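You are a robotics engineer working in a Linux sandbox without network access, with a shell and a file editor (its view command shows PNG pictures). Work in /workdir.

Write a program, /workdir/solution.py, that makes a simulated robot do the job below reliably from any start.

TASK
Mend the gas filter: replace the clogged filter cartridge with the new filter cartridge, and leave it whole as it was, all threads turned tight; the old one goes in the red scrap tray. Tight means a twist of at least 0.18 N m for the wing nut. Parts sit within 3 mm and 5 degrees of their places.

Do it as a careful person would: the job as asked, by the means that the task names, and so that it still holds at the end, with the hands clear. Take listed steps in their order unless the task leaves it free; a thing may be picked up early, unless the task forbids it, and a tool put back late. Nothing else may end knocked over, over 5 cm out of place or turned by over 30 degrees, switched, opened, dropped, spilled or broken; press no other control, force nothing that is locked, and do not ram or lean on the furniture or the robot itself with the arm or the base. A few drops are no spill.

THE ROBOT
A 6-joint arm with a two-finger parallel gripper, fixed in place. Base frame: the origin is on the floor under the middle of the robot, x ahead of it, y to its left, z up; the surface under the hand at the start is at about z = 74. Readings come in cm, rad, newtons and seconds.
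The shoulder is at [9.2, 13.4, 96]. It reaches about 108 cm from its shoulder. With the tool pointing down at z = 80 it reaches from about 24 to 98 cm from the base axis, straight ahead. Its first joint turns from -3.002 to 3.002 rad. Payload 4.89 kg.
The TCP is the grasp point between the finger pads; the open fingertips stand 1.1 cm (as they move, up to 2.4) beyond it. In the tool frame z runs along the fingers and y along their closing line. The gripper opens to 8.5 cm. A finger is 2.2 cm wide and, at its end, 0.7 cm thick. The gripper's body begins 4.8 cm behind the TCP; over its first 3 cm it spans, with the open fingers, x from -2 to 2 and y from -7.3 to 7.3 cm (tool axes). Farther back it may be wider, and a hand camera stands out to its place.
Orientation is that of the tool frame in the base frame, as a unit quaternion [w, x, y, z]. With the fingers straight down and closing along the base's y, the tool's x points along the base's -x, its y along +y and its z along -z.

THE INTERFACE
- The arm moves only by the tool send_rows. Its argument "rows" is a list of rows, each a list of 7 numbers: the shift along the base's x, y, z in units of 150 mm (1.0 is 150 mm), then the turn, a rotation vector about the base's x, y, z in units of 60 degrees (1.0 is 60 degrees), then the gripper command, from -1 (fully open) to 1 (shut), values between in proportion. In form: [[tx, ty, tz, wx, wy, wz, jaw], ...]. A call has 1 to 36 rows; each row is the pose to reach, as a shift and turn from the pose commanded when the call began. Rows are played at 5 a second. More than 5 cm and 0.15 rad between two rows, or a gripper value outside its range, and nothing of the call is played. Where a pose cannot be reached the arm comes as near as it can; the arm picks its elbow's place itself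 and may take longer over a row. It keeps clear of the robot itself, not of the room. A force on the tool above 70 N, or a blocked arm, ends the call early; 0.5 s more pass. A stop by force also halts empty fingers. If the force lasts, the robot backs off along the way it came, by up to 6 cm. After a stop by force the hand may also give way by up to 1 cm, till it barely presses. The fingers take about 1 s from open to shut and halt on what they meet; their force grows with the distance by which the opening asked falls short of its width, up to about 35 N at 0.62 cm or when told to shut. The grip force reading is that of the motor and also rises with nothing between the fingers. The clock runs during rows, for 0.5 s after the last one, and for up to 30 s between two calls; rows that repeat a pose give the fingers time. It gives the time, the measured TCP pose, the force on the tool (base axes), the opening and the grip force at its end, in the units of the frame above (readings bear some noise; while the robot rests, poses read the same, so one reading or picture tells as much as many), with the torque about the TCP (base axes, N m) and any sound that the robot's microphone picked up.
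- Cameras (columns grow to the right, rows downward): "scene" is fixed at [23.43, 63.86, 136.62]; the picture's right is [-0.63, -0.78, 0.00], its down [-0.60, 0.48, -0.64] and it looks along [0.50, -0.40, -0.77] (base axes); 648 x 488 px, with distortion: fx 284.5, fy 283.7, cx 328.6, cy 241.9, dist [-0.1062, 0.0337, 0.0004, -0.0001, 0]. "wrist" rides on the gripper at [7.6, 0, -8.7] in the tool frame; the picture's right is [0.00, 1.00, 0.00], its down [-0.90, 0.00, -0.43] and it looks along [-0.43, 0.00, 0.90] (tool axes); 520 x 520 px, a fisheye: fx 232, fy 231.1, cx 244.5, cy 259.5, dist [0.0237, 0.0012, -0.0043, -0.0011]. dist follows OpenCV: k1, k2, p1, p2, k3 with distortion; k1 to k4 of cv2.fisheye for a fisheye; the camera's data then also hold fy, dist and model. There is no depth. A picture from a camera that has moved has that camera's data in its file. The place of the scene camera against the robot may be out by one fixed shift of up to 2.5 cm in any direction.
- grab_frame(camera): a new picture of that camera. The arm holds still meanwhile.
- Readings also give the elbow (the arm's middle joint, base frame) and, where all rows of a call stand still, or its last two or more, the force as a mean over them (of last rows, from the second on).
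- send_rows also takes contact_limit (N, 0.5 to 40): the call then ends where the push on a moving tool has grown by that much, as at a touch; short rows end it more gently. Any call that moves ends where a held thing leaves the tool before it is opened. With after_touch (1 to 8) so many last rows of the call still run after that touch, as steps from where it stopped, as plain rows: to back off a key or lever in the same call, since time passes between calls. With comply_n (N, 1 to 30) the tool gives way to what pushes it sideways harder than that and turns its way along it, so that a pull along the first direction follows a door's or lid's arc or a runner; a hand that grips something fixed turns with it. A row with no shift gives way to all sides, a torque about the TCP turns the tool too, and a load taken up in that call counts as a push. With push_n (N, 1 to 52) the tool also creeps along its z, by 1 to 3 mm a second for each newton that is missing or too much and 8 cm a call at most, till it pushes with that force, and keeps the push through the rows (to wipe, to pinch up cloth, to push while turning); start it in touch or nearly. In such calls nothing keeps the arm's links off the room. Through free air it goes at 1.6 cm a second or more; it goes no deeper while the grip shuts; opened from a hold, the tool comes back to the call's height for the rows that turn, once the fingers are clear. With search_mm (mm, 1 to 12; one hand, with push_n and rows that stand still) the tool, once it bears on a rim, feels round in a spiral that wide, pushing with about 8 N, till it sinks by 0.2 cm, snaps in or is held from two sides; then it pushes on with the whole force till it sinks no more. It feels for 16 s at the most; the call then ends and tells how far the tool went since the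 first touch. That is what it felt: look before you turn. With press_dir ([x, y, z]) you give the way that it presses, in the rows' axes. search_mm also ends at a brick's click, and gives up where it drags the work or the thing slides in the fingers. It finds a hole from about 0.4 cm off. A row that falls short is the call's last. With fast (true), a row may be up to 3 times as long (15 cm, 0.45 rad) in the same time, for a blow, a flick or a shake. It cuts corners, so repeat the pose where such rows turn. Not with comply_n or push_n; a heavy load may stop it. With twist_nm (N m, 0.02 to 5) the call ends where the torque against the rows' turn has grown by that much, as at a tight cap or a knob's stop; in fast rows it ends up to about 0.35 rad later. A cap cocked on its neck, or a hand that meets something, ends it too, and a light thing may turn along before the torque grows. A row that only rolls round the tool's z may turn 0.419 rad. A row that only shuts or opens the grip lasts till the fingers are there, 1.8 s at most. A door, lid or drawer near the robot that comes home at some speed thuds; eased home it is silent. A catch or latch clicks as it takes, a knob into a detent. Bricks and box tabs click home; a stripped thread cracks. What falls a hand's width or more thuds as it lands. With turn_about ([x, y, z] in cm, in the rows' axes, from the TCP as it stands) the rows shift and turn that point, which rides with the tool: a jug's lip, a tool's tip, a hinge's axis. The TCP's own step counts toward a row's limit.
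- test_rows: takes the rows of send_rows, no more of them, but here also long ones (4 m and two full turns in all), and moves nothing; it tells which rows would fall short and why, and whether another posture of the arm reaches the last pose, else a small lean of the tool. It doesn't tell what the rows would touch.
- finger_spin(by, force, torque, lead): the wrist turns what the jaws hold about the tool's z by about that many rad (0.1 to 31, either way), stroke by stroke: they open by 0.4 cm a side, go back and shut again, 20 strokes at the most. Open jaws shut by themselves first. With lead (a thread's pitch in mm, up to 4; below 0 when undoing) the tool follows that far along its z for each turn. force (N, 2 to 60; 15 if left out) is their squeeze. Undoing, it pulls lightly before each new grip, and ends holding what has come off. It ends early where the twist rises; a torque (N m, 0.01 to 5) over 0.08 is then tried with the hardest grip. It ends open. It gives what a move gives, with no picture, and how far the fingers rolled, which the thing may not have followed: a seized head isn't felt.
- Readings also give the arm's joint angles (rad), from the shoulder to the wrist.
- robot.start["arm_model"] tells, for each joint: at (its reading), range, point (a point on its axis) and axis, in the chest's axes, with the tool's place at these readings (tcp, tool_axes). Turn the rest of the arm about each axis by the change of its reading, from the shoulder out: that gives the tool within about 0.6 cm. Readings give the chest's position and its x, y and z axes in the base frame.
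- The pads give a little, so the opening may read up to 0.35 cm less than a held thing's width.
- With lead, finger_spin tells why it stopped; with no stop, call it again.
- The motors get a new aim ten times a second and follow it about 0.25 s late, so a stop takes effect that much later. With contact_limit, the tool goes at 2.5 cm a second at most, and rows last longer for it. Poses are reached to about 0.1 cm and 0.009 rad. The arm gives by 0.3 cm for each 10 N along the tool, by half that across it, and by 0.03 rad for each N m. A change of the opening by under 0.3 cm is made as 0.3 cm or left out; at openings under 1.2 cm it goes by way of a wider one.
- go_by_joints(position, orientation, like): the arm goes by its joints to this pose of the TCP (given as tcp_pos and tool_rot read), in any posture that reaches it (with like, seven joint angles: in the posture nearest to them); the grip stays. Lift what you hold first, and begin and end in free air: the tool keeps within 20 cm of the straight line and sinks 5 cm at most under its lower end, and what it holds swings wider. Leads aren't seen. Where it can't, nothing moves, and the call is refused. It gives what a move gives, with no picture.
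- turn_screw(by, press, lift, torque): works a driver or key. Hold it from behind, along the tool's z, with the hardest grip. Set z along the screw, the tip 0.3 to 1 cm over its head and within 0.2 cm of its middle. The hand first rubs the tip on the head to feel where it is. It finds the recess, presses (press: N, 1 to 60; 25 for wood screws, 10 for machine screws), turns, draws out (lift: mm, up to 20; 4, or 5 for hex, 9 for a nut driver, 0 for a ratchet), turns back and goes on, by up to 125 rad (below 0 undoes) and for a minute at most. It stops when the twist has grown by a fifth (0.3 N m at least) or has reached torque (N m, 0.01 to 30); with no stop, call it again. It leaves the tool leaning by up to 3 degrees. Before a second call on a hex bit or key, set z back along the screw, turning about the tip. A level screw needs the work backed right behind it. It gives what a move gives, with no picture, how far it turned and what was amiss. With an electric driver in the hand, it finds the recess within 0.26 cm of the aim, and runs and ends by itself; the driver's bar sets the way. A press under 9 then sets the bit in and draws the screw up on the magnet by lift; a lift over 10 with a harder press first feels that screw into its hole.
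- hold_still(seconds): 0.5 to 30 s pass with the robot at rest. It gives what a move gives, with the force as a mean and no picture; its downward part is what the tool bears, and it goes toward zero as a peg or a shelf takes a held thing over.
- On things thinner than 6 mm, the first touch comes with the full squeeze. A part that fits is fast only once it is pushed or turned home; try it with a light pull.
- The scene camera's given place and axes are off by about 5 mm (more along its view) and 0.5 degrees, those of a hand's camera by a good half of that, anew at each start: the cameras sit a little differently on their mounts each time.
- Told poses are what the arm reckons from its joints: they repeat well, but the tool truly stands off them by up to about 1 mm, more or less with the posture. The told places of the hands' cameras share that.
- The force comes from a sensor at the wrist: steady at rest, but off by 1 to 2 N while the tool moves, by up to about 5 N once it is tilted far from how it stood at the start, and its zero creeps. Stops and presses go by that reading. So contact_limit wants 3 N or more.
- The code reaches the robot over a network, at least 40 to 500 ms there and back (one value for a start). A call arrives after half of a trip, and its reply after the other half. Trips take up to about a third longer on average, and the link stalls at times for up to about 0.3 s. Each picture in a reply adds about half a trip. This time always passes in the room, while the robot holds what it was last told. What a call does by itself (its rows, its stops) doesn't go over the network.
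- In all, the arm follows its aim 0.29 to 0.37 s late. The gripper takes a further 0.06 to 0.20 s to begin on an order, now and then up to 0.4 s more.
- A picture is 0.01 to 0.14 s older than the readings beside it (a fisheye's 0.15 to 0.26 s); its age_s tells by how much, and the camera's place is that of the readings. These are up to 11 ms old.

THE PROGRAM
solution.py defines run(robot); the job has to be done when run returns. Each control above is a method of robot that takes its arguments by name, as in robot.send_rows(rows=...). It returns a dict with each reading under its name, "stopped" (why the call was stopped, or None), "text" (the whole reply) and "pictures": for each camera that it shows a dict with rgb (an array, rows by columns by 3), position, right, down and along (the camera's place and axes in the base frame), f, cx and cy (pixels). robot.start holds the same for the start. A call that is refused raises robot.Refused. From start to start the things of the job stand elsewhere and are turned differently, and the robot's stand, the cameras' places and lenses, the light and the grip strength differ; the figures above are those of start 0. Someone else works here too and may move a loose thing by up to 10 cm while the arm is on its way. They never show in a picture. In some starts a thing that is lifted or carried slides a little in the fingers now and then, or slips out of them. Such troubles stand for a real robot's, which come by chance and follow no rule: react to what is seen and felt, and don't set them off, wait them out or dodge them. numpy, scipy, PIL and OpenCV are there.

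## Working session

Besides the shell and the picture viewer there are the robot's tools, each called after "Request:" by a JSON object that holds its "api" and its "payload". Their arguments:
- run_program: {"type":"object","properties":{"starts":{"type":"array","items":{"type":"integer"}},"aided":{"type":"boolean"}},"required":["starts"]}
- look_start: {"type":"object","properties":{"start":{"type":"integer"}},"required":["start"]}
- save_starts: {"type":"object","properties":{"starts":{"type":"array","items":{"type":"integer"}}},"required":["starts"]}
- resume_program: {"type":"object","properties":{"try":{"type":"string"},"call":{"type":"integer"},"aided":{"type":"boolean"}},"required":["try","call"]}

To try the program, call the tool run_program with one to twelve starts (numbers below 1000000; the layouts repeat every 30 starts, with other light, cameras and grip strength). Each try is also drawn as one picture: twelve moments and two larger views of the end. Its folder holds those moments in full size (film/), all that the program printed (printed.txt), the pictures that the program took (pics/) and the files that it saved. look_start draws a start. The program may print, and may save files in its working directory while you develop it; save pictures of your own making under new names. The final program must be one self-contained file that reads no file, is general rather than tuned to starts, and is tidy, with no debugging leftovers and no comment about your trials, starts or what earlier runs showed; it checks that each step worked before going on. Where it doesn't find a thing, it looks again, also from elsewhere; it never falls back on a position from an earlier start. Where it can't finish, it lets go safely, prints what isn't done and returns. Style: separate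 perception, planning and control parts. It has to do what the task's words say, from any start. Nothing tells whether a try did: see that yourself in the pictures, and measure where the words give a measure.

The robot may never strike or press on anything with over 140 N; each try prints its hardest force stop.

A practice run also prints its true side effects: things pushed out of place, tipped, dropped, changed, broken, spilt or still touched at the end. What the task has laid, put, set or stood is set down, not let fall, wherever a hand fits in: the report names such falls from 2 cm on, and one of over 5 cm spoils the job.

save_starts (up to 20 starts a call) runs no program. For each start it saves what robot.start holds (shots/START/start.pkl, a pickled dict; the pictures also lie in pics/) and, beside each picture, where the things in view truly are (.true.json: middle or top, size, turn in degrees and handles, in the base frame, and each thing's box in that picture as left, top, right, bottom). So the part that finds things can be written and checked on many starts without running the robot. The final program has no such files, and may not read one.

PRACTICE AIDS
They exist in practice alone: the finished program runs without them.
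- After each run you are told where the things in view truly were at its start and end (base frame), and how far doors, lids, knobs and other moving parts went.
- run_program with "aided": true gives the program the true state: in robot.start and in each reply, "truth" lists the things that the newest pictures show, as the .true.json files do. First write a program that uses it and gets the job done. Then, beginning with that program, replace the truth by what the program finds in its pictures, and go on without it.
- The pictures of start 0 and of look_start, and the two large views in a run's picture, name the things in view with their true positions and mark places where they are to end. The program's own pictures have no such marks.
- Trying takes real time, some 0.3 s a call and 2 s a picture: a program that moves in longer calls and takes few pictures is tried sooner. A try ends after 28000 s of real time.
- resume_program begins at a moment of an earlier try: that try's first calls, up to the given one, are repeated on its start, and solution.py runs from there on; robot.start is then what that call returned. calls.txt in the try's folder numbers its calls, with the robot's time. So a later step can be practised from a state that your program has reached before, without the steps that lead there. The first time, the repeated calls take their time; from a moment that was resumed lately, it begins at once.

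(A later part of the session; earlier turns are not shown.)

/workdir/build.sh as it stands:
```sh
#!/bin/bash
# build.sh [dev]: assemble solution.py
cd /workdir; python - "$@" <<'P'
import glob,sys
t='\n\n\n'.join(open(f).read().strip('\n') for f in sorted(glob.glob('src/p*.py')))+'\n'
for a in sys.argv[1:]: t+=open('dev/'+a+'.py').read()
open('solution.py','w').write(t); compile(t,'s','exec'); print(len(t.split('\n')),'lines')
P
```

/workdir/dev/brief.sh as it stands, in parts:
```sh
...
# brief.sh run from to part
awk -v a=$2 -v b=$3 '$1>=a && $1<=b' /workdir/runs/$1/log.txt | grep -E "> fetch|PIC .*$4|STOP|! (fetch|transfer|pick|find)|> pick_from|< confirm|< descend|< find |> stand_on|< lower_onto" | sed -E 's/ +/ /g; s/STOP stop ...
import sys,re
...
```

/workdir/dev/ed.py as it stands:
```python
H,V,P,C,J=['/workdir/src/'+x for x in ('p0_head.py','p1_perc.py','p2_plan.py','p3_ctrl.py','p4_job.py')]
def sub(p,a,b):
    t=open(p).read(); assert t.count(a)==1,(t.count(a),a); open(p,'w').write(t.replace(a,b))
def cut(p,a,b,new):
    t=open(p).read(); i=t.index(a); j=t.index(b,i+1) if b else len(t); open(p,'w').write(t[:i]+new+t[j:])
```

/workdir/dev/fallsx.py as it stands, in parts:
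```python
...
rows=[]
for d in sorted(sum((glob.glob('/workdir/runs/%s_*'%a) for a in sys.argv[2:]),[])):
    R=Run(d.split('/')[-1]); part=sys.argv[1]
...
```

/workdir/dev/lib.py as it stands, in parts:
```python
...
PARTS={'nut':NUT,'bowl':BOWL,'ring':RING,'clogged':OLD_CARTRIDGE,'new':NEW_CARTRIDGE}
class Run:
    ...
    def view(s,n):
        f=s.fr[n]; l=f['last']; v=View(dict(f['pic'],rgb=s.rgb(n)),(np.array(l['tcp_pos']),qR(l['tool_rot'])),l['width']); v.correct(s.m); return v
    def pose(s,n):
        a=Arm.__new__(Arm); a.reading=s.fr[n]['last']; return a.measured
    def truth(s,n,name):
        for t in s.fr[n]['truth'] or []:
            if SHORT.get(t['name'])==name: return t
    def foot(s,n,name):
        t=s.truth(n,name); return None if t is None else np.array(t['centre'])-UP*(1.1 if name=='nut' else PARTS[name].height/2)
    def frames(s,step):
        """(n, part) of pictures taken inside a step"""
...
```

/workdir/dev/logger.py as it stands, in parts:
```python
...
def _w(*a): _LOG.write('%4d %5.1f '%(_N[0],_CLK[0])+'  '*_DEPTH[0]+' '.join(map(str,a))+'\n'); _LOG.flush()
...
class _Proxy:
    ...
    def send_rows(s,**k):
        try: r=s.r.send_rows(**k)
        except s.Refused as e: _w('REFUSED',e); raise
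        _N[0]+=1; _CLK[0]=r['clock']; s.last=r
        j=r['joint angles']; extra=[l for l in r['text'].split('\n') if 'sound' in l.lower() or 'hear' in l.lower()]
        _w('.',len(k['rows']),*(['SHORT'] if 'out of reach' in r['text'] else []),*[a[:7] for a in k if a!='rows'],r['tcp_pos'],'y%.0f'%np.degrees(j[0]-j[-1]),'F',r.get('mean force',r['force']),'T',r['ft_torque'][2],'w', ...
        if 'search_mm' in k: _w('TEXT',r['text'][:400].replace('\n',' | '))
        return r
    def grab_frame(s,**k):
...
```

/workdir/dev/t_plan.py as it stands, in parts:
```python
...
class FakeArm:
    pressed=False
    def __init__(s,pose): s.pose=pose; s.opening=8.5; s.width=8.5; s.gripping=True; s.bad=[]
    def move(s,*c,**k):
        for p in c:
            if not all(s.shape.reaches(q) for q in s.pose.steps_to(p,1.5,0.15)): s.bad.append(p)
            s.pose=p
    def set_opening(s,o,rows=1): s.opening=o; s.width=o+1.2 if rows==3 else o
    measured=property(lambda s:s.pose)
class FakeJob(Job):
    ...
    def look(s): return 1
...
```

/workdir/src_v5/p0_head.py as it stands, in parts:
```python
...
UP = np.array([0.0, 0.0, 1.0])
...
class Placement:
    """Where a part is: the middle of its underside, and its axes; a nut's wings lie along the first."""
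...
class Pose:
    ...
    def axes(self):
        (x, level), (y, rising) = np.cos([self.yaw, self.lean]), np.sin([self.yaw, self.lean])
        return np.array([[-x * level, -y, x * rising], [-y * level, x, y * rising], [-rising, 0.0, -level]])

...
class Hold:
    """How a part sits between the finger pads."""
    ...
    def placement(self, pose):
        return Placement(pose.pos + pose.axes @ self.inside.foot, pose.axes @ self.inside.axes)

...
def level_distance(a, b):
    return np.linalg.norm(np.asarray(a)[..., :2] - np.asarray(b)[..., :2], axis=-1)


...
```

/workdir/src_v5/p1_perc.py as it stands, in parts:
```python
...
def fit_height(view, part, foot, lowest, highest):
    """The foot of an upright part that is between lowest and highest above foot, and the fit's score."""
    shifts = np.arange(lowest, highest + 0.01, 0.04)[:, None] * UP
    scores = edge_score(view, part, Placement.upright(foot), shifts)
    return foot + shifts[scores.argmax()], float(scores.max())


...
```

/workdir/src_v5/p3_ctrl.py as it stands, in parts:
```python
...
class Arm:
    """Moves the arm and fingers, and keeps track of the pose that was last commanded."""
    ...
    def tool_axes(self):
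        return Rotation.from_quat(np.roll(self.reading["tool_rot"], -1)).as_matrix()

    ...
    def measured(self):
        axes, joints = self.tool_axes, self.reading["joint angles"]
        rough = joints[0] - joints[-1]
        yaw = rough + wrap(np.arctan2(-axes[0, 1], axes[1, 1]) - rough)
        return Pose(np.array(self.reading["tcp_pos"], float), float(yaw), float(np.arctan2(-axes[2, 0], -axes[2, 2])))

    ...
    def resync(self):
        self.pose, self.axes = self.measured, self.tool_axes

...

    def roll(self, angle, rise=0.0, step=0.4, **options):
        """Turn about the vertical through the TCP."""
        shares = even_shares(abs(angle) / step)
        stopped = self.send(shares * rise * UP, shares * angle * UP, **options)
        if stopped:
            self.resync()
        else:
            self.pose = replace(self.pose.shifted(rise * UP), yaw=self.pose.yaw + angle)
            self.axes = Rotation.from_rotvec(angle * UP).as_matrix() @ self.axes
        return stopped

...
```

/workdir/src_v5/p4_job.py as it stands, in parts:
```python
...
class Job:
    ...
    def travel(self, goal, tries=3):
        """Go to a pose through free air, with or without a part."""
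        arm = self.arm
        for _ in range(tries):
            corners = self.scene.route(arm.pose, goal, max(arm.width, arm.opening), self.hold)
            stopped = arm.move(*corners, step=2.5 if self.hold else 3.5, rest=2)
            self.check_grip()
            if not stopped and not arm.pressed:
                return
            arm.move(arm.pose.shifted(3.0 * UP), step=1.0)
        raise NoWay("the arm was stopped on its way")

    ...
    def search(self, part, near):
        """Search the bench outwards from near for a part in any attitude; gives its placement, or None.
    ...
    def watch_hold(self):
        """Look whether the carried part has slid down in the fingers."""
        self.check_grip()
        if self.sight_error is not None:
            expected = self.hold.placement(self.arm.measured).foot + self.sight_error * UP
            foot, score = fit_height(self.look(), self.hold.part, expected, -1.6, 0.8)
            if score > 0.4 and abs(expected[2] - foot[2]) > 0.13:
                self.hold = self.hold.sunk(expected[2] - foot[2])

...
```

View /tmp/a.png

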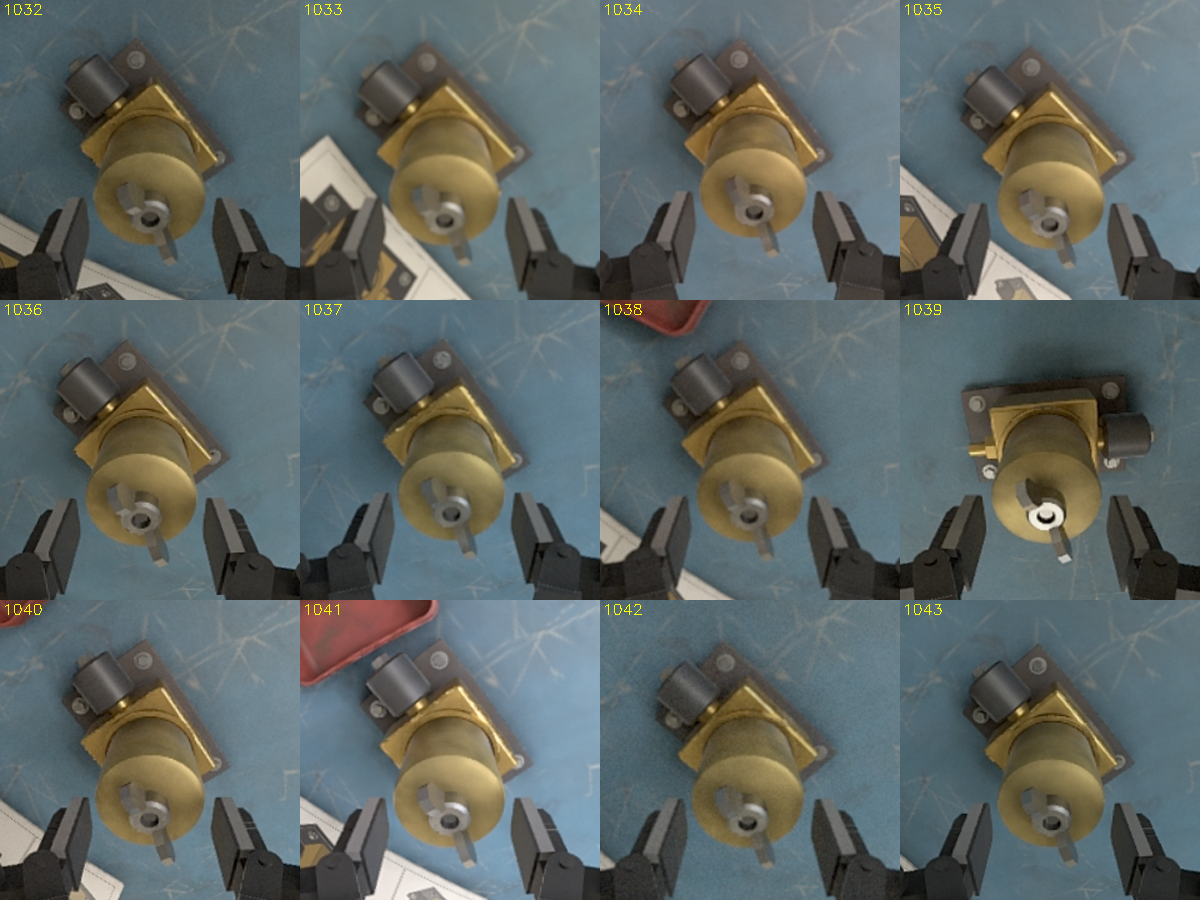

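View /tmp/b.png

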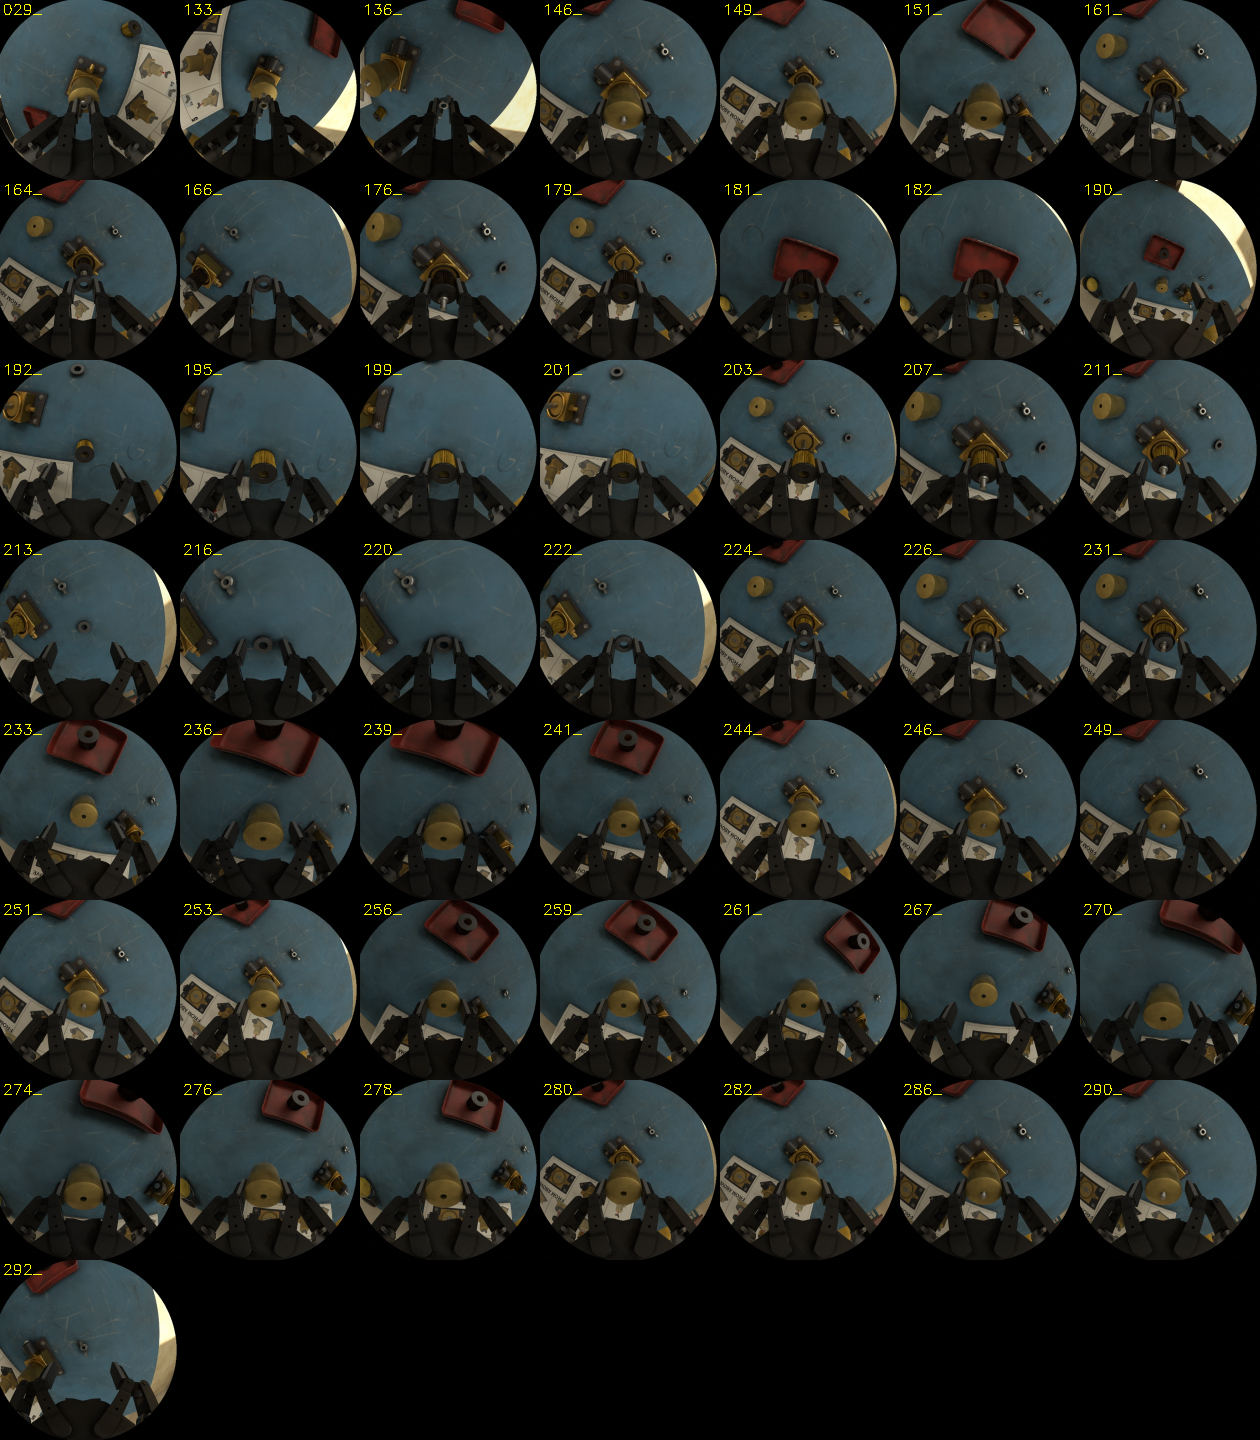

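```bash
cd /workdir; cp solution.py /tmp/final_v5.py; ./build.sh logger
```

```text
2185 lines
```

Request:
{"api": "run_program", "payload": {"starts": [1039,1036,1038], "aided": true}}

```text
start 1039: the program ran to its end; ended at 772 s after 392 calls; force stops 0; side effects: none; picture: runs/052_start1039/film.png
truly, at the start (base frame, cm): new filter cartridge middle [59.4, 68.5, 76.2], turned -29.0 degrees; filter bowl middle [54.5, 50.0, 81.3], turned -90.0 degrees; wing nut middle [54.5, 50.0, 85.4], turned -90.0 degrees; scrap top [43.0, 26.4, 74.4], turned -78.0 degrees
truly, at the end (base frame, cm): filter bowl middle [54.5, 50.0, 81.3], turned -79.0 degrees; wing nut middle [54.5, 50.0, 85.4], turned -103.0 degrees; clogged filter cartridge middle [43.0, 26.4, 76.6], turned -164.0 degrees; scrap top [43.0, 26.4, 74.4], turned -78.0 degrees; red scrap tray middle [43.0, 26.4, 75.5], turned -78.0 degrees
The filter is mended.

start 1036: the program ran to its end; ended at 1123 s after 542 calls; force stops 0; side effects: none; picture: runs/052_start1036/film.png
truly, at the start (base frame, cm): new filter cartridge middle [52.1, 50.8, 76.2], turned 102.0 degrees; filter bowl middle [64.5, 40.0, 81.3], turned -90.0 degrees; wing nut middle [64.5, 40.0, 85.4], turned -90.0 degrees; scrap top [58.7, 16.6, 74.4], turned -121.0 degrees; red scrap tray middle [58.7, 16.6, 75.5], turned -121.0 degrees
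truly, at the end (base frame, cm): filter bowl middle [64.5, 40.0, 81.3], turned -45.0 degrees; wing nut middle [64.5, 40.0, 85.4], turned -102.0 degrees; clogged filter cartridge middle [59.1, 16.0, 76.6], turned -135.0 degrees; scrap top [58.7, 16.6, 74.4], turned -121.0 degrees; red scrap tray middle [58.7, 16.6, 75.5], turned -121.0 degrees
The filter is mended.

start 1038: the program ran to its end; ended at 743 s after 334 calls; force stops 0; side effects: none; picture: runs/052_start1038/film.png
truly, at the start (base frame, cm): new filter cartridge middle [67.9, -53.1, 76.2], turned 136.0 degrees; filter bowl middle [60.0, -64.5, 81.3], turned -180.0 degrees; wing nut middle [60.0, -64.5, 85.4], turned -180.0 degrees; scrap top [42.9, -61.2, 74.4], turned -157.0 degrees; red scrap tray middle [42.9, -61.2, 75.5], turned -157.0 degrees
truly, at the end (base frame, cm): filter bowl middle [60.1, -64.5, 81.3], turned -160.0 degrees; clogged filter cartridge middle [42.9, -61.5, 76.6], turned 180.0 degrees; scrap top [42.9, -61.2, 74.4], turned -157.0 degrees; red scrap tray middle [42.9, -61.2, 75.5], turned -157.0 degrees; filter leaflet middle [66.9, -89.5, 87.3], turned -172.0 degrees
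The filter is mended.
```

```bash
cd /workdir; cat > dev/probe3.py <<'E'


def run(robot):
    s=robot.start; print({k:s[k] for k in('clock','tcp_pos','ft_torque','width','gripper_force')})
    r=robot.hold_still(seconds=5); print({k:r[k] for k in('clock','tcp_pos','ft_torque','width','gripper_force')})
E
./build.sh probe3; grep -n "grab_frame" runs/051_start1039/calls.txt | sed -n '34,62p' | awk '{printf "%s/%s ", $1,$2}'; for s in 1036 1039; do echo; grep -E "! (pick|park|put|fit|rec)|> fetch|heard|TEXT|put_on_post False" runs/052_start$s/log.txt | sed -E 's/ +/ /g' | cut -c1-130 | head -14; done
```

```text
2114 lines
185:185/358.6 187:187/362.4 189:189/368.0 193:193/372.6 195:195/376.8 198:198/382.4 201:201/385.8 203:203/390.3 205:205/394.4 207:207/401.2 209:209/419.1 211:211/436.4 213:213/440.2 215:215/444.4 218:218/450.5 220:220/453.0 226:226/462.4 229:229/467.8 232:232/471.4 234:234/475.8 236:236/477.6 238:238/482.4 240:240/484.1 243:243/494.9 247:247/499.3 249:249/502.0 252:252/508.1 255:255/511.6 257:257/516.1 
 190 379.1 TEXT clock: 379.1 | tcp_pos: [64.55, 40.09, 85.16] | tool_rot: [0.0, -0.301, 0.954, 0.001] | force: [4.8, 5.9, 9.1] | m
 210 430.9 TEXT clock: 430.9 | tcp_pos: [63.78, 39.82, 83.3] | tool_rot: [-0.01, -0.282, 0.959, -0.005] | force: [-4.4, 0.7, 8.9] 
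 221 450.5 ! put_on_post PartLost 
 230 467.0 > fetch bowl Pl([64.90 40.33 79.69] w-1 t19 h-150)
 233 476.4 ! recover PartLost 
 370 773.1 > fetch bowl Pl([64.04 37.98 77.70] w-164 t86 h-68)
 375 790.1 ! recover PartLost 
 385 808.7 > fetch bowl Pl([64.45 40.43 79.69] w0 t19 h-90)

 132 252.7 ! pick_from_post PartLost 
 141 270.5 > fetch ring Pl([54.56 49.99 83.33] w1 t19 h150)
 147 286.5 ! park PartLost 
 147 286.5 ! recover PartLost 
 228 451.0 ! pick_from_bench PartLost 
```

Request:
{"api": "resume_program", "payload": {"try": "051_start1039", "call": 347, "aided": true}}

```text
start 1039: the program ran to its end; ended at 707 s after 1 calls; force stops 0; side effects: gf nut is still touched; picture: runs/053_start1039/film.png
truly, at the start (base frame, cm): new filter cartridge middle [59.4, 68.5, 76.2], turned -29.0 degrees; filter bowl middle [54.5, 50.0, 81.3], turned -90.0 degrees; wing nut middle [54.5, 50.0, 85.4], turned -90.0 degrees; scrap top [43.0, 26.4, 74.4], turned -78.0 degrees
truly, at the end (base frame, cm): filter bowl middle [54.5, 50.0, 81.3], turned -56.0 degrees; wing nut middle [54.5, 50.0, 85.4], turned -158.0 degrees; clogged filter cartridge middle [43.0, 26.4, 76.6], turned -105.0 degrees; scrap top [43.0, 26.4, 74.4], turned -78.0 degrees; filter leaflet middle [79.3, 49.5, 87.3], turned -75.0 degrees; red scrap tray middle [43.0, 26.4, 75.5], turned -78.0 degrees
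{'clock': 701.2, 'tcp_pos': [54.54, 50.03, 87.13], 'ft_torque': [0.15, -0.3, 0.35], 'width': 1.73, 'gripper_force': 37.2}
{'clock': 706.9, 'tcp_pos': [54.53, 50.03, 87.13], 'ft_torque': [-0.21, 0.09, 0.21], 'width': 1.73, 'gripper_force': 36.7}
```

```bash
cd /workdir; awk '$1>=176 && $1<=236' runs/052_start1036/log.txt | sed -E 's/ +/ /g; s/STOP stopped in/S/; s/: the force.*//; s/; the comm.*//' | grep -vE "> (watch_hold|confirm|locate|release|clear_n)|best_place|< locate|= refine" | cut -c1-170 | head -120
```

```text
 176 338.7 . 7 [50.96, 29.65, 83.65] y34 F [0.12, -0.5, 0.04] T 0.01 w 8.47 g 0.0 
 177 338.7 PIC
 177 338.7 < confirm Pl([50.85 29.72 74.00] w0)
 177 338.7 > descend_round ring Pl([50.85 29.72 74.00] w0)
 178 340.5 . 3 [50.89, 29.7, 83.64] y34 F [0.58, -0.14, 0.04] T 0.01 w 5.6 g 0.1 
 179 344.7 . 17 contact [50.91, 29.72, 76.44] y34 F [0.72, -0.26, -0.05] T 0.02 w 5.6 g 0.0 
 180 344.7 PIC
 180 344.7 < confirm Pl([50.84 29.78 74.01] w0)
 181 346.1 . 1 [50.91, 29.72, 76.45] y34 F [0.5, -0.4, 0.3] T 0.02 w 5.6 g 0.0 
 181 346.1 < descend_round True
 181 346.1 > take_hold ring Pl([50.84 29.78 74.01] w0)
 182 348.1 . 3 [50.85, 29.77, 76.44] y34 F [0.44, -0.33, 0.14] T 0.01 w 3.0 g 19.9 
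 183 348.1 PIC
 183 348.1 = fit_height V183 ring -> ([50.80 29.82 74.02],0.70) 0.0s
 183 348.1 < take_hold H([0.03 0.07 2.42] l0.2 w-146)
 183 348.1 > lift 7.30
 184 352.5 . 15 contact [50.88, 29.77, 83.73] y34 F [0.34, -0.42, -0.46] T -0.02 w 3.0 g 21.2 
 185 352.5 PIC ring[50.9, 29.8, 81.8] y-91 t0
 185 352.5 = fit_height V185 ring -> ([50.83 29.82 81.35],0.73) 0.0s
 185 352.5 < watch_hold H([0.03 0.07 2.42] l0.2 w-146)
 185 352.5 > put_on_post
 185 352.5 > align_over_post 0.60
 186 356.3 . 13 [64.57, 39.99, 89.09] y35 F [0.62, -0.28, -0.08] T 0.01 w 3.0 g 20.6 
 187 356.3 PIC ring[64.6, 39.9, 87.1] y-90 t0
 187 356.3 = fit_height V187 ring -> ([64.51 40.04 86.71],0.73) 0.0s
 187 356.3 < watch_hold H([0.03 0.07 2.42] l0.2 w-146)
 187 356.3 > lower_onto [64.45 40.04 82.80]
 188 360.9 . 24 contact [64.53, 40.04, 86.0] y34 F [0.0, 0.1, -0.2] T 0.01 w 3.0 g 20.9 S row 19
 188 360.9 < lower_onto 0.78
 189 360.9 PIC ring[64.5, 40.0, 84.0] y-90 t0
 189 360.9 = fit_height V189 ring -> ([64.47 40.09 83.62],0.77) 0.0s
 189 360.9 < watch_hold H([0.03 0.07 2.42] l0.2 w-146)
 190 379.1 . 2 push_n search_ press_d [64.55, 40.09, 85.16] y35 F [0.25, 0.05, 7.38] T 0.01 w 2.92 g 18.9 
 190 379.1 TEXT clock: 379.1 | tcp_pos: [64.55, 40.09, 85.16] | tool_rot: [0.0, -0.301, 0.954, 0.001] | force: [4.8, 5.9, 9.1] | mean force: [0.25, 0.05, 7.38] | ft_torqu
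 191 379.1 PIC new[64.5, 40.0, 80.6] y85 t0 ring[64.5, 40.0, 83.3] y-99 t0
 191 379.1 = fit_height V191 ring -> ([64.49 40.14 82.70],0.65) 0.0s
 191 379.1 < watch_hold H([0.03 0.07 2.42] l0.2 w-146)
 192 381.0 . 1 [64.55, 40.1, 85.16] y35 F [0.6, -0.29, 0.32] T 0.01 w 3.55 g 0.0 
 193 382.4 . 1 [64.55, 40.1, 85.16] y35 F [0.47, -0.43, 0.11] T 0.01 w 4.55 g 0.1 
 194 383.9 . 3 [64.38, 39.86, 84.66] y35 F [0.5, -0.2, 0.17] T 0.01 w 4.53 g 0.0 
 194 383.9 > check_seated ring
 195 383.9 PIC
 195 383.9 = fit_height V195 ring -> ([64.45 40.04 82.80],0.67) 0.0s
 195 383.9 < put_on_post True
 195 383.9 > transfer bowl put_on_post
 195 383.9 > pick_from_bench bowl
 196 387.6 . 13 [71.76, 25.85, 83.82] y22 F [0.82, 0.04, 0.13] T 0.03 w 8.53 g 0.1 
 197 387.6 PIC
 197 387.6 < confirm Pl([71.86 26.19 74.02] w0)
 197 387.6 > descend_round bowl Pl([71.86 26.19 74.02] w0)
 198 389.6 . 3 [71.7, 25.94, 83.84] y22 F [0.45, -0.16, 0.14] T 0.01 w 8.05 g 0.1 
 199 393.3 . 14 contact [71.69, 25.94, 78.05] y22 F [0.39, -0.23, 0.15] T 0.0 w 8.05 g 0.1 
 200 393.3 PIC
 200 393.3 < confirm Pl([71.84 26.20 74.03] w0)
 201 394.7 . 1 [71.69, 25.94, 78.05] y22 F [0.4, -0.2, 0.2] T 0.0 w 8.05 g 0.0 
 201 394.7 < descend_round True
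 201 394.7 > take_hold bowl Pl([71.84 26.20 74.03] w0)
 202 396.7 . 3 [71.68, 25.94, 78.06] y22 F [0.15, -0.27, 0.4] T 0.0 w 5.4 g 20.5 
 203 396.7 PIC bowl[71.9, 26.0, 77.0] y-90 t0
 203 396.7 = fit_height V203 bowl -> ([71.88 26.07 73.99],0.68) 0.0s
 203 396.7 < take_hold H([-0.29 0.05 4.03] l-0.7 w-158)
 203 396.7 > lift 7.30
 204 400.9 . 14 contact [71.68, 25.94, 84.81] y22 F [0.6, -0.33, -1.03] T 0.0 w 5.4 g 20.8 
 205 400.9 PIC bowl[71.9, 26.0, 83.6] y-87 t0
 205 400.9 = fit_height V205 bowl -> ([71.88 26.07 80.66],0.74) 0.0s
 205 400.9 < watch_hold H([-0.29 0.05 4.03] l-0.7 w-158)
 205 400.9 > put_on_post
 205 400.9 > align_over_post 0.60
 206 405.1 . 15 [64.11, 39.62, 90.26] y35 F [0.61, -0.24, -0.8] T 0.01 w 5.4 g 20.3 
 207 405.1 PIC bowl[64.3, 39.7, 89.0] y-74 t1
 207 405.1 = fit_height V207 bowl -> ([64.24 39.77 86.15],0.75) 0.0s
 207 405.1 < watch_hold H([-0.29 0.05 4.03] l-0.7 w-158)
 207 405.1 > lower_onto [64.45 40.04 78.42]
 208 413.2 . 36 contact [64.14, 39.62, 83.76] y35 F [1.0, 0.1, 0.5] T 0.01 w 5.4 g 20.1 S row 36
 208 413.2 < lower_onto 1.27
 209 413.2 PIC bowl[64.3, 39.7, 82.5] y-74 t0
 209 413.2 = fit_height V209 bowl -> ([64.27 39.77 79.61],0.78) 0.0s
 209 413.2 < watch_hold H([-0.29 0.05 4.03] l-0.7 w-158)
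 210 430.9 . 2 push_n search_ press_d [63.78, 39.82, 83.3] y33 F [0.91, 0.09, 7.01] T 0.0 w 5.33 g 19.1 
 210 430.9 TEXT clock: 430.9 | tcp_pos: [63.78, 39.82, 83.3] | tool_rot: [-0.01, -0.282, 0.959, -0.005] | force: [-4.4, 0.7, 8.9] | mean force: [0.91, 0.09, 7.01] | ft_to
 211 430.9 PIC new[64.5, 40.0, 80.6] y143 t0 bowl[64.0, 39.9, 82.4] y-69 t18
 211 430.9 = fit_height V211 bowl -> ([63.92 39.97 78.39],0.53) 0.0s
 211 430.9 < watch_hold H([-0.30 0.05 4.87] l-0.7 w-158)
 212 433.5 . 1 [63.78, 39.81, 83.31] y33 F [0.63, -0.38, 0.16] T -0.01 w 5.95 g 0.1 
 213 434.9 . 1 [63.78, 39.81, 83.31] y33 F [0.61, -0.31, 0.11] T 0.0 w 6.95 g 0.0 
 214 436.3 . 3 [63.85, 39.71, 83.82] y32 F [0.2, -0.32, 0.15] T -0.01 w 6.95 g 0.0 
 214 436.3 > check_seated bowl
 215 436.3 PIC bowl[64.0, 39.8, 82.3] y-69 t19
 215 436.3 = fit_height V215 bowl -> ([64.45 40.04 78.62],0.46) 0.0s
 215 436.3 > find_on_filter bowl
 216 441.1 . 18 [64.05, 42.91, 89.79] y-81 F [0.21, -0.41, 0.08] T -0.01 w 8.53 g 0.0 
 217 441.1 PIC
 218 445.8 . 18 [62.09, 38.26, 89.77] y34 F [0.53, -0.34, 0.05] T 0.0 w 8.53 g 0.1 
 219 445.8 PIC
 220 450.5 . 18 [67.16, 38.4, 89.76] y149 F [0.2, -0.48, 0.08] T 0.01 w 8.53 g 0.0 
 221 450.5 PIC
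 221 450.5 = fit_on_post (V217,V219,V221) bowl -> (Pl([64.90 40.33 79.69] w-1 t19 h-150),0.88) 1.9s
 221 450.5 < find_on_filter Pl([64.90 40.33 79.69] w-1 t19 h-150)
 221 450.5 ! check_seated PartLost 
 221 450.5 ! put_on_post PartLost 
 221 450.5 > let_go
 222 453.7 . 1 [67.15, 38.4, 89.77] y149 F [0.15, -0.62, 0.14] T 0.01 w 8.53 g 0.0 
 223 454.7 . 1 [67.15, 38.4, 89.77] y149 F [0.14, -0.63, 0.17] T 0.0 w 8.53 g 0.0 
 224 456.1 . 3 [67.15, 38.4, 89.77] y149 F [0.15, -0.61, 0.14] T 0.01 w 8.53 g 0.0 
 224 456.1 > recover bowl
 224 456.1 > find bowl [67.16 38.40 89.76]
 224 456.1 > find_on_filter bowl
 225 457.6 . 3 [67.15, 38.4, 89.77] y149 F [0.13, -0.61, 0.11] T 0.01 w 8.53 g 0.1 
 226 457.6 PIC
 227 462.3 . 18 [62.08, 38.24, 89.76] y34 F [0.61, -0.34, 0.17] T 0.0 w 8.53 g 0.1 
 228 462.3 PIC
 229 467.0 . 18 [64.03, 42.86, 89.74] y-81 F [0.37, -0.51, 0.26] T 0.01 w 8.53 g 0.0 
 230 467.0 PIC
 230 467.0 = fit_on_post (V226,V228,V230) bowl -> (Pl([64.90 40.33 79.69] w-1 t19 h-150),0.87) 1.8s
 230 467.0 < find_on_filter Pl([64.90 40.33 79.69] w-1 t19 h-150)
 230 467.0 < find Pl([64.90 40.33 79.69] w-1 t19 h-150)
 230 467.0 < clear_neighbour False
 230 467.0 > fetch bowl Pl([64.90 40.33 79.69] w-1 t19 h-150)
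 231 473.8 . 18 [64.28, 39.65, 85.84] y28 F [1.04, -2.03, 7.4] T -0.01 w 6.75 g 3.0 
 232 475.0 . 7 contact [64.24, 39.66, 85.71] y28 F [0.8, -0.7, -0.1] T 0.0 w 6.65 g 0.1 S row 3
```

```bash
cd /workdir; cat > dev/t_txt.py <<'E'
from lib import *
R=Run('052_start1036')
for n in (191,211): print(R.fr[n]['last']['text'][:1200]); print({k:v for k,v in R.fr[n]['last'].items() if k!='text'}); print()
E
dev/py dev/t_txt.py; grep -h -o "STOP.*" runs/04[6-8]*/log.txt runs/050*/log.txt | sed -E 's/row [0-9]+/row N/' | sort | uniq -c | sort -rn | head; grep -c "search_" runs/04[6-8]*/log.txt runs/050*/log.txt | grep -v ":0"
```

```text
clock: 379.1
tcp_pos: [64.55, 40.09, 85.16]
tool_rot: [0.0, -0.301, 0.954, 0.001]
force: [4.8, 5.9, 9.1]
mean force: [0.25, 0.05, 7.38]
ft_torque: [0.11, -0.05, 0.01]
width: 2.92
gripper_force: 18.9
joint angles: [0.41, 0.661, 0.0, 1.45, 2.112, 1.567, -0.202]
elbow: [29.61, 11.02, 129.63]
joints allow a turn about the tool's z of: [3.142, -2.793]
the tool went since the first touch: [0.04, 0.06, -0.07]
chest position: [-0.01, -0.02, 96.01]
chest axes: [[1.0, 0.0, 0.0001], [0.0, 1.0, 0.0], [-0.0001, 0.0, 1.0]]
{'stopped': None, 'clock': 379.1, 'tcp_pos': [64.55, 40.09, 85.16], 'tool_rot': [0.0, -0.301, 0.954, 0.001], 'force': [4.8, 5.9, 9.1], 'mean force': [0.25, 0.05, 7.38], 'ft_torque': [0.11, -0.05, 0.01], 'width': 2.92, 'gripper_force': 18.9, 'joint angles': [0.41, 0.661, 0.0, 1.45, 2.112, 1.567, -0.202], 'elbow': [29.61, 11.02, 129.63], "joints allow a turn about the tool's z of": [3.142, -2.793], 'the tool went since the first touch': [0.04, 0.06, -0.07], 'chest position': [-0.01, -0.02, 96.01], 'chest axes': [[1.0, 0.0, 0.0001], [0.0, 1.0, 0.0], [-0.0001, 0.0, 1.0]]}

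clock: 430.9
tcp_pos: [63.78, 39.82, 83.3]
tool_rot: [-0.01, -0.282, 0.959, -0.005]
force: [-4.4, 0.7, 8.9]
mean force: [0.91, 0.09, 7.01]
ft_torque: [-0.07, 0.0, 0.0]
width: 5.33
gripper_force: 19.1
joint angles: [0.414, 0.677, 0.0, 1.471, 2.126, 1.578, -0.157]
elbow: [30.09, 11.31, 129.12]
joints allow a turn about the tool's z of: [3.142, -2.793]
the tool went since the first touch: [-0.38, 0.18, -0.44]
chest position: [-0.03, -0.03, 96.01]
chest axes: [[1.0, 0.0, 0.0003], [0.0, 1.0, 0.0001], [-0.0003, -0.0001, 1.0]]
{'stopped': None, 'clock': 430.9, 'tcp_pos': [63.78, 39.82, 83.3], 'tool_rot': [-0.01, -0.282, 0.959, -0.005], 'force': [-4.4, 0.7, 8.9], 'mean force': [0.91, 0.09, 7.01], 'ft_torque': [-0.07, 0.0, 0.0], 'width': 5.33, 'gripper_force': 19.1, 'joint angles': [0.414, 0.677, 0.0, 1.471, 2.126, 1.578, -0.157], 'elbow': [30.09, 11.31, 129.12], "joints allow a turn about the tool's z of": [3.142, -2.793], 'the tool went since the first touch': [-0.38, 0.18, -0.44], 'chest position': [-0.03, -0.03, 96.01], 'chest axes': [[1.0, 0.0, 0.0003], [0.0, 1.0, 0.0001], [-0.0003, -0.0001, 1.0]]}

    294 STOP stopped in row N: the force on the tool changed by as much as was asked; the commanded pose now lies on the r
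    167 STOP stopped in row N: the force on the tool changed by as much as was asked; the commanded pose now lies on the ro
     46 STOP stopped in row N: the torque grew by the amount asked; the commanded pose is now the measured one
     25 STOP stopped in row N: it sank and bears again, or is held from two sides; the commanded pose is now the measured o
     14 STOP stopped in row N: the held thing left the tool; the commanded pose is now the measured one
      7 STOP stopped in row N: the held thing left the tool; the commanded pose is now the measured one heard: thud
runs/046_start401/log.txt:1
runs/046_start402/log.txt:1
runs/046_start404/log.txt:2
runs/046_start405/log.txt:1
runs/046_start407/log.txt:1
runs/046_start409/log.txt:1
runs/046_start410/log.txt:1
runs/047_start412/log.txt:1
runs/047_start415/log.txt:1
runs/047_start417/log.txt:1
runs/047_start418/log.txt:1
runs/047_start419/log.txt:1
runs/047_start420/log.txt:1
runs/048_start424/log.txt:1
runs/048_start425/log.txt:1
runs/048_start426/log.txt:1
runs/048_start429/log.txt:2
runs/048_start430/log.txt:1
runs/048_start434/log.txt:1
runs/050_start437/log.txt:1
runs/050_start438/log.txt:1
runs/050_start441/log.txt:1
runs/050_start461/log.txt:1
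runs/050_start521/log.txt:1
```

```bash
cd /workdir; cat > dev/probe3.py <<'E'


def run(robot):
    s=robot.start; print({k:s[k] for k in('clock','tcp_pos','tool_rot','width','gripper_force')})
    r=robot.grab_frame(camera='wrist'); print([(t['name'],t['centre'],t['tilt']) for t in r['truth'] if 'centre' in t])
    r=robot.send_rows(rows=[[0,0,-0.03*k,0,0,0,1-2*4.4/8.5] for k in range(1,16)],contact_limit=4); print(r['text'][:420])
    r=robot.grab_frame(camera='wrist'); print([(t['name'],t['centre'],t['tilt']) for t in r['truth'] if 'centre' in t])
E
./build.sh probe3; cat > dev/t_align.py <<'E'
from lib import *
import collections
E=collections.defaultdict(list)
for d in sorted(sum([glob.glob('/workdir/runs/%s_*'%g) for g in sys.argv[1:]],[])):
    R=Run(d.split('/')[-1]); L=R.log
    for i,l in enumerate(L):
        m=re.search(r'> lower_onto \[(\S+) (\S+) (\S+)\]$',l)
        if m and float(m.group(3))>78:
            k=next((j for j in range(i,i-5,-1) if '= fit_height' in L[j]),None)
            if k is None: continue
            q=re.search(r'V(\d+) (\w+) -> \(\[(\S+) (\S+)',L[k]); n=int(q.group(1)); p=q.group(2)
            if p=='nut': continue
            e=np.hypot(float(q.group(3))-float(m.group(1)),float(q.group(4))-float(m.group(2)))
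            t=R.truth(n,p); tf=R.truth(min(R.fr),'bowl') or next(R.truth(x,'bowl') for x in sorted(R.fr) if R.truth(x,'bowl'))
            te=level_distance(t['centre'],tf['centre']) if t else np.nan
            res=float(re.search(r'lower_onto (\S+)',next(x for x in L[i:] if '< lower_onto' in x or '! lower_onto' in x)).group(1).replace('PartLost','nan'))
            E[p].append((e,te,res))
for p,v in E.items():
    v=np.array(v); print(p,len(v),'pose err',np.percentile(v[:,0],[50,90,100]).round(2),'true err',np.nanpercentile(v[:,1],[50,90,100]).round(2),'stuck',(v[:,2]>0.25).sum())
    print('  stuck:',[tuple(x.round(2).tolist()) for x in v[v[:,2]>0.25]])
E
dev/py dev/t_align.py 046 047 048 050 052
```

```text
2116 lines
new 50 pose err [0.04 0.06 0.08] true err [0.1  0.14 0.36] stuck 15
  stuck: [(0.04, 0.14, 5.23), (0.01, 0.0, 5.14), (0.07, 0.14, 5.13), (0.01, 0.14, 2.38), (0.04, 0.36, 5.34), (0.02, 0.1, 5.16), (0.04, 0.0, 5.12), (0.04, 0.0, 5.15), (0.08, 0.14, 2.86), (0.07, 0.1, 5.14), (0.05, 0.1, 5.18), (0.05, 0.1, 5.15), (0.0, 0.1, 4.77), (0.07, 0.22, 5.32), (0.04, 0.14, 5.13)]
ring 49 pose err [0.06 0.09 0.14] true err [0.1  0.14 0.14] stuck 6
  stuck: [(0.05, 0.1, 0.73), (0.07, 0.1, 0.7), (0.06, 0.14, 0.7), (0.05, nan, 0.73), (0.03, 0.0, 0.8), (0.06, 0.14, 0.78)]
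bowl 50 pose err [0.04 0.07 0.34] true err [0.1  0.1  0.36] stuck 8
  stuck: [(0.04, 0.1, 0.38), (0.06, 0.14, 1.05), (0.05, 0.1, 1.01), (0.05, 0.14, 0.9), (0.03, 0.1, 1.01), (0.04, 0.0, 0.34), (0.34, 0.36, 1.27), (0.09, 0.14, 0.94)]
```

Request:
{"api": "resume_program", "payload": {"try": "051_start1039", "call": 205, "aided": true}}

```text
start 1039: the program ran to its end; ended at 399 s after 3 calls; force stops 0; side effects: gf bowl is still touched; picture: runs/054_start1039/film.png
truly, at the start (base frame, cm): new filter cartridge middle [59.4, 68.5, 76.2], turned -29.0 degrees; filter bowl middle [54.5, 50.0, 81.3], turned -90.0 degrees; wing nut middle [54.5, 50.0, 85.4], turned -90.0 degrees; scrap top [43.0, 26.4, 74.4], turned -78.0 degrees
truly, at the end (base frame, cm): filter bowl middle [54.5, 50.0, 81.7], turned -82.0 degrees; wing nut middle [42.1, 49.8, 75.1], turned -88.0 degrees; clogged filter cartridge middle [43.0, 26.4, 76.6], turned -105.0 degrees; scrap top [43.0, 26.4, 74.4], turned -78.0 degrees; filter leaflet middle [79.3, 49.5, 87.3], turned -75.0 degrees; red scrap tray middle [43.0, 26.4, 75.5], turned -78.0 degrees
{'clock': 394.4, 'tcp_pos': [54.44, 50.01, 91.21], 'tool_rot': [0.002, -0.389, 0.921, 0.002], 'width': 5.35, 'gripper_force': 34.5}
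[('new filter cartridge', [54.5, 50.0, 80.6], 0), ('filter bowl', [54.4, 50.0, 86.8], 1), ('wing nut', [42.1, 49.8, 75.1], 0), ('clogged filter cartridge', [43.0, 26.4, 76.6], 0), ('filter leaflet', [79.3, 49.5, 87.3], 0), ('red scrap tray', [43.0, 26.4, 75.5], 0)]
clock: 398.3
tcp_pos: [54.59, 50.03, 86.05]
tool_rot: [0.002, -0.389, 0.921, 0.002]
force: [0.3, -0.1, -0.9]
ft_torque: [0.0, -0.09, -0.01]
width: 5.35
gripper_force: 34.9
joint angles: [0.606, 0.623, 0.0, 1.494, 2.122, 1.569, -0.194]
elbow: [25.99, 14.71, 130.49]
joints allow a turn about the tool's z of: [3.142, -2.793]
chest position: [0.02, 0.03, 96.01]
chest axes: [[1.0, 0.0, -0.0001], [0.0, 1.0, -0.0001], [0.00
[('new filter cartridge', [54.5, 50.0, 80.6], 0), ('filter bowl', [54.5, 50.0, 81.7], 1), ('wing nut', [42.1, 49.8, 75.1], 0), ('clogged filter cartridge', [43.0, 26.4, 76.6], 0), ('filter leaflet', [79.3, 49.5, 87.3], 0), ('red scrap tray', [43.0, 26.4, 75.5], 0)]
```

```bash
cd /workdir; cat > dev/t_slide.py <<'E'
from lib import *
import collections
C=collections.Counter()
for d in sorted(sum([glob.glob('/workdir/runs/%s_*'%g) for g in sys.argv[1:]],[])):
    if not os.path.exists(d+'/frames.pkl'): continue
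    R=Run(d.split('/')[-1])
    for n,_ in R.frames('watch_hold'):
        f=R.fr.get(n)
        if not f or not f['hold'] or f['sight'] is None: continue
        h=f['hold']; part=PARTS[h['part']]; pose=R.pose(n); H=Hold(part,Placement(h['foot'],h['axes']),h['lean'])
        if part.height<2: continue
        v=R.view(n); ex=H.placement(pose).foot+f['sight']*UP
        a,sa=fit_height(v,part,ex,-1.6,0.8); b,sb=fit_height(v,part,ex,-3.2,0.8)
        t=R.foot(n,h['part']); tr=None if t is None else round(t[2]-ex[2],2)
        C['n']+=1
        if abs(a[2]-b[2])>0.1 or (tr is not None and abs(tr)>0.5): print(R.name,n,h['part'],'true',tr,'old %.2f %.2f new %.2f %.2f'%(a[2]-ex[2],sa,b[2]-ex[2],sb))
print(C)
E
dev/py dev/t_slide.py 046 047 048 050 052 043 040 041 | tail -50
```

```text
043_start1029 132 bowl true -1.62 old -1.56 0.75 new -1.56 0.75
046_start407 155 clogged true -1.09 old -0.96 0.74 new -0.96 0.74
046_start407 157 clogged true -0.63 old -0.52 0.74 new -0.52 0.74
046_start407 319 bowl true 0.57 old 0.60 0.58 new 0.60 0.58
046_start410 205 bowl true -0.52 old -0.44 0.78 new -0.44 0.78
050_start461 153 bowl true -1.61 old -1.60 0.74 new -1.60 0.74
Counter({'n': 745})
```

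```bash
cd /workdir; cat > /tmp/e.py <<'E'
from ed import *
sub(J,"""            expected = self.hold.placement(self.arm.measured).foot + self.sight_error * UP
            foot, score = fit_height(self.look(), self.hold.part, expected, -1.6, 0.8)
""","""            part, expected = self.hold.part, self.hold.placement(self.arm.measured).foot + self.sight_error * UP
            foot, score = fit_height(self.look(), part, expected, -3.2 if part.tips > 1 else -1.6, 0.8)
""")
sub(J,"""            if not stopped and not arm.pressed:
                return
""","""            if not stopped and not arm.pressed:
                arm.trim()
                return
""")
sub(C,"""    def roll(self, angle,""","""    def trim(self):
        \"\"\"At rest in free air, make up for a difference between the pose asked for and the one reached.\"\"\"
        goal = self.pose
        turn = Rotation.from_matrix(self.tool_axes @ self.axes.T).magnitude()
        if np.linalg.norm(self.measured.pos - goal.pos) > 0.22 or turn > 0.025:
            self.resync()
            self.move(goal, rest=2)

    def roll(self, angle,""")
E
PYTHONPATH=dev python /tmp/e.py; cat >> dev/logger.py <<'E'
_trim=Arm.trim
def _t(s):
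    _w('TRIM %.3f %.4f'%(np.linalg.norm(s.measured.pos-s.pose.pos),Rotation.from_matrix(s.tool_axes@s.axes.T).magnitude())); _trim(s)
Arm.trim=_t
E
sed -i 's/    pressed=False/    pressed=False\n    def trim(s): pass/' dev/t_plan.py; ./build.sh logger
```

```text
2198 lines
```

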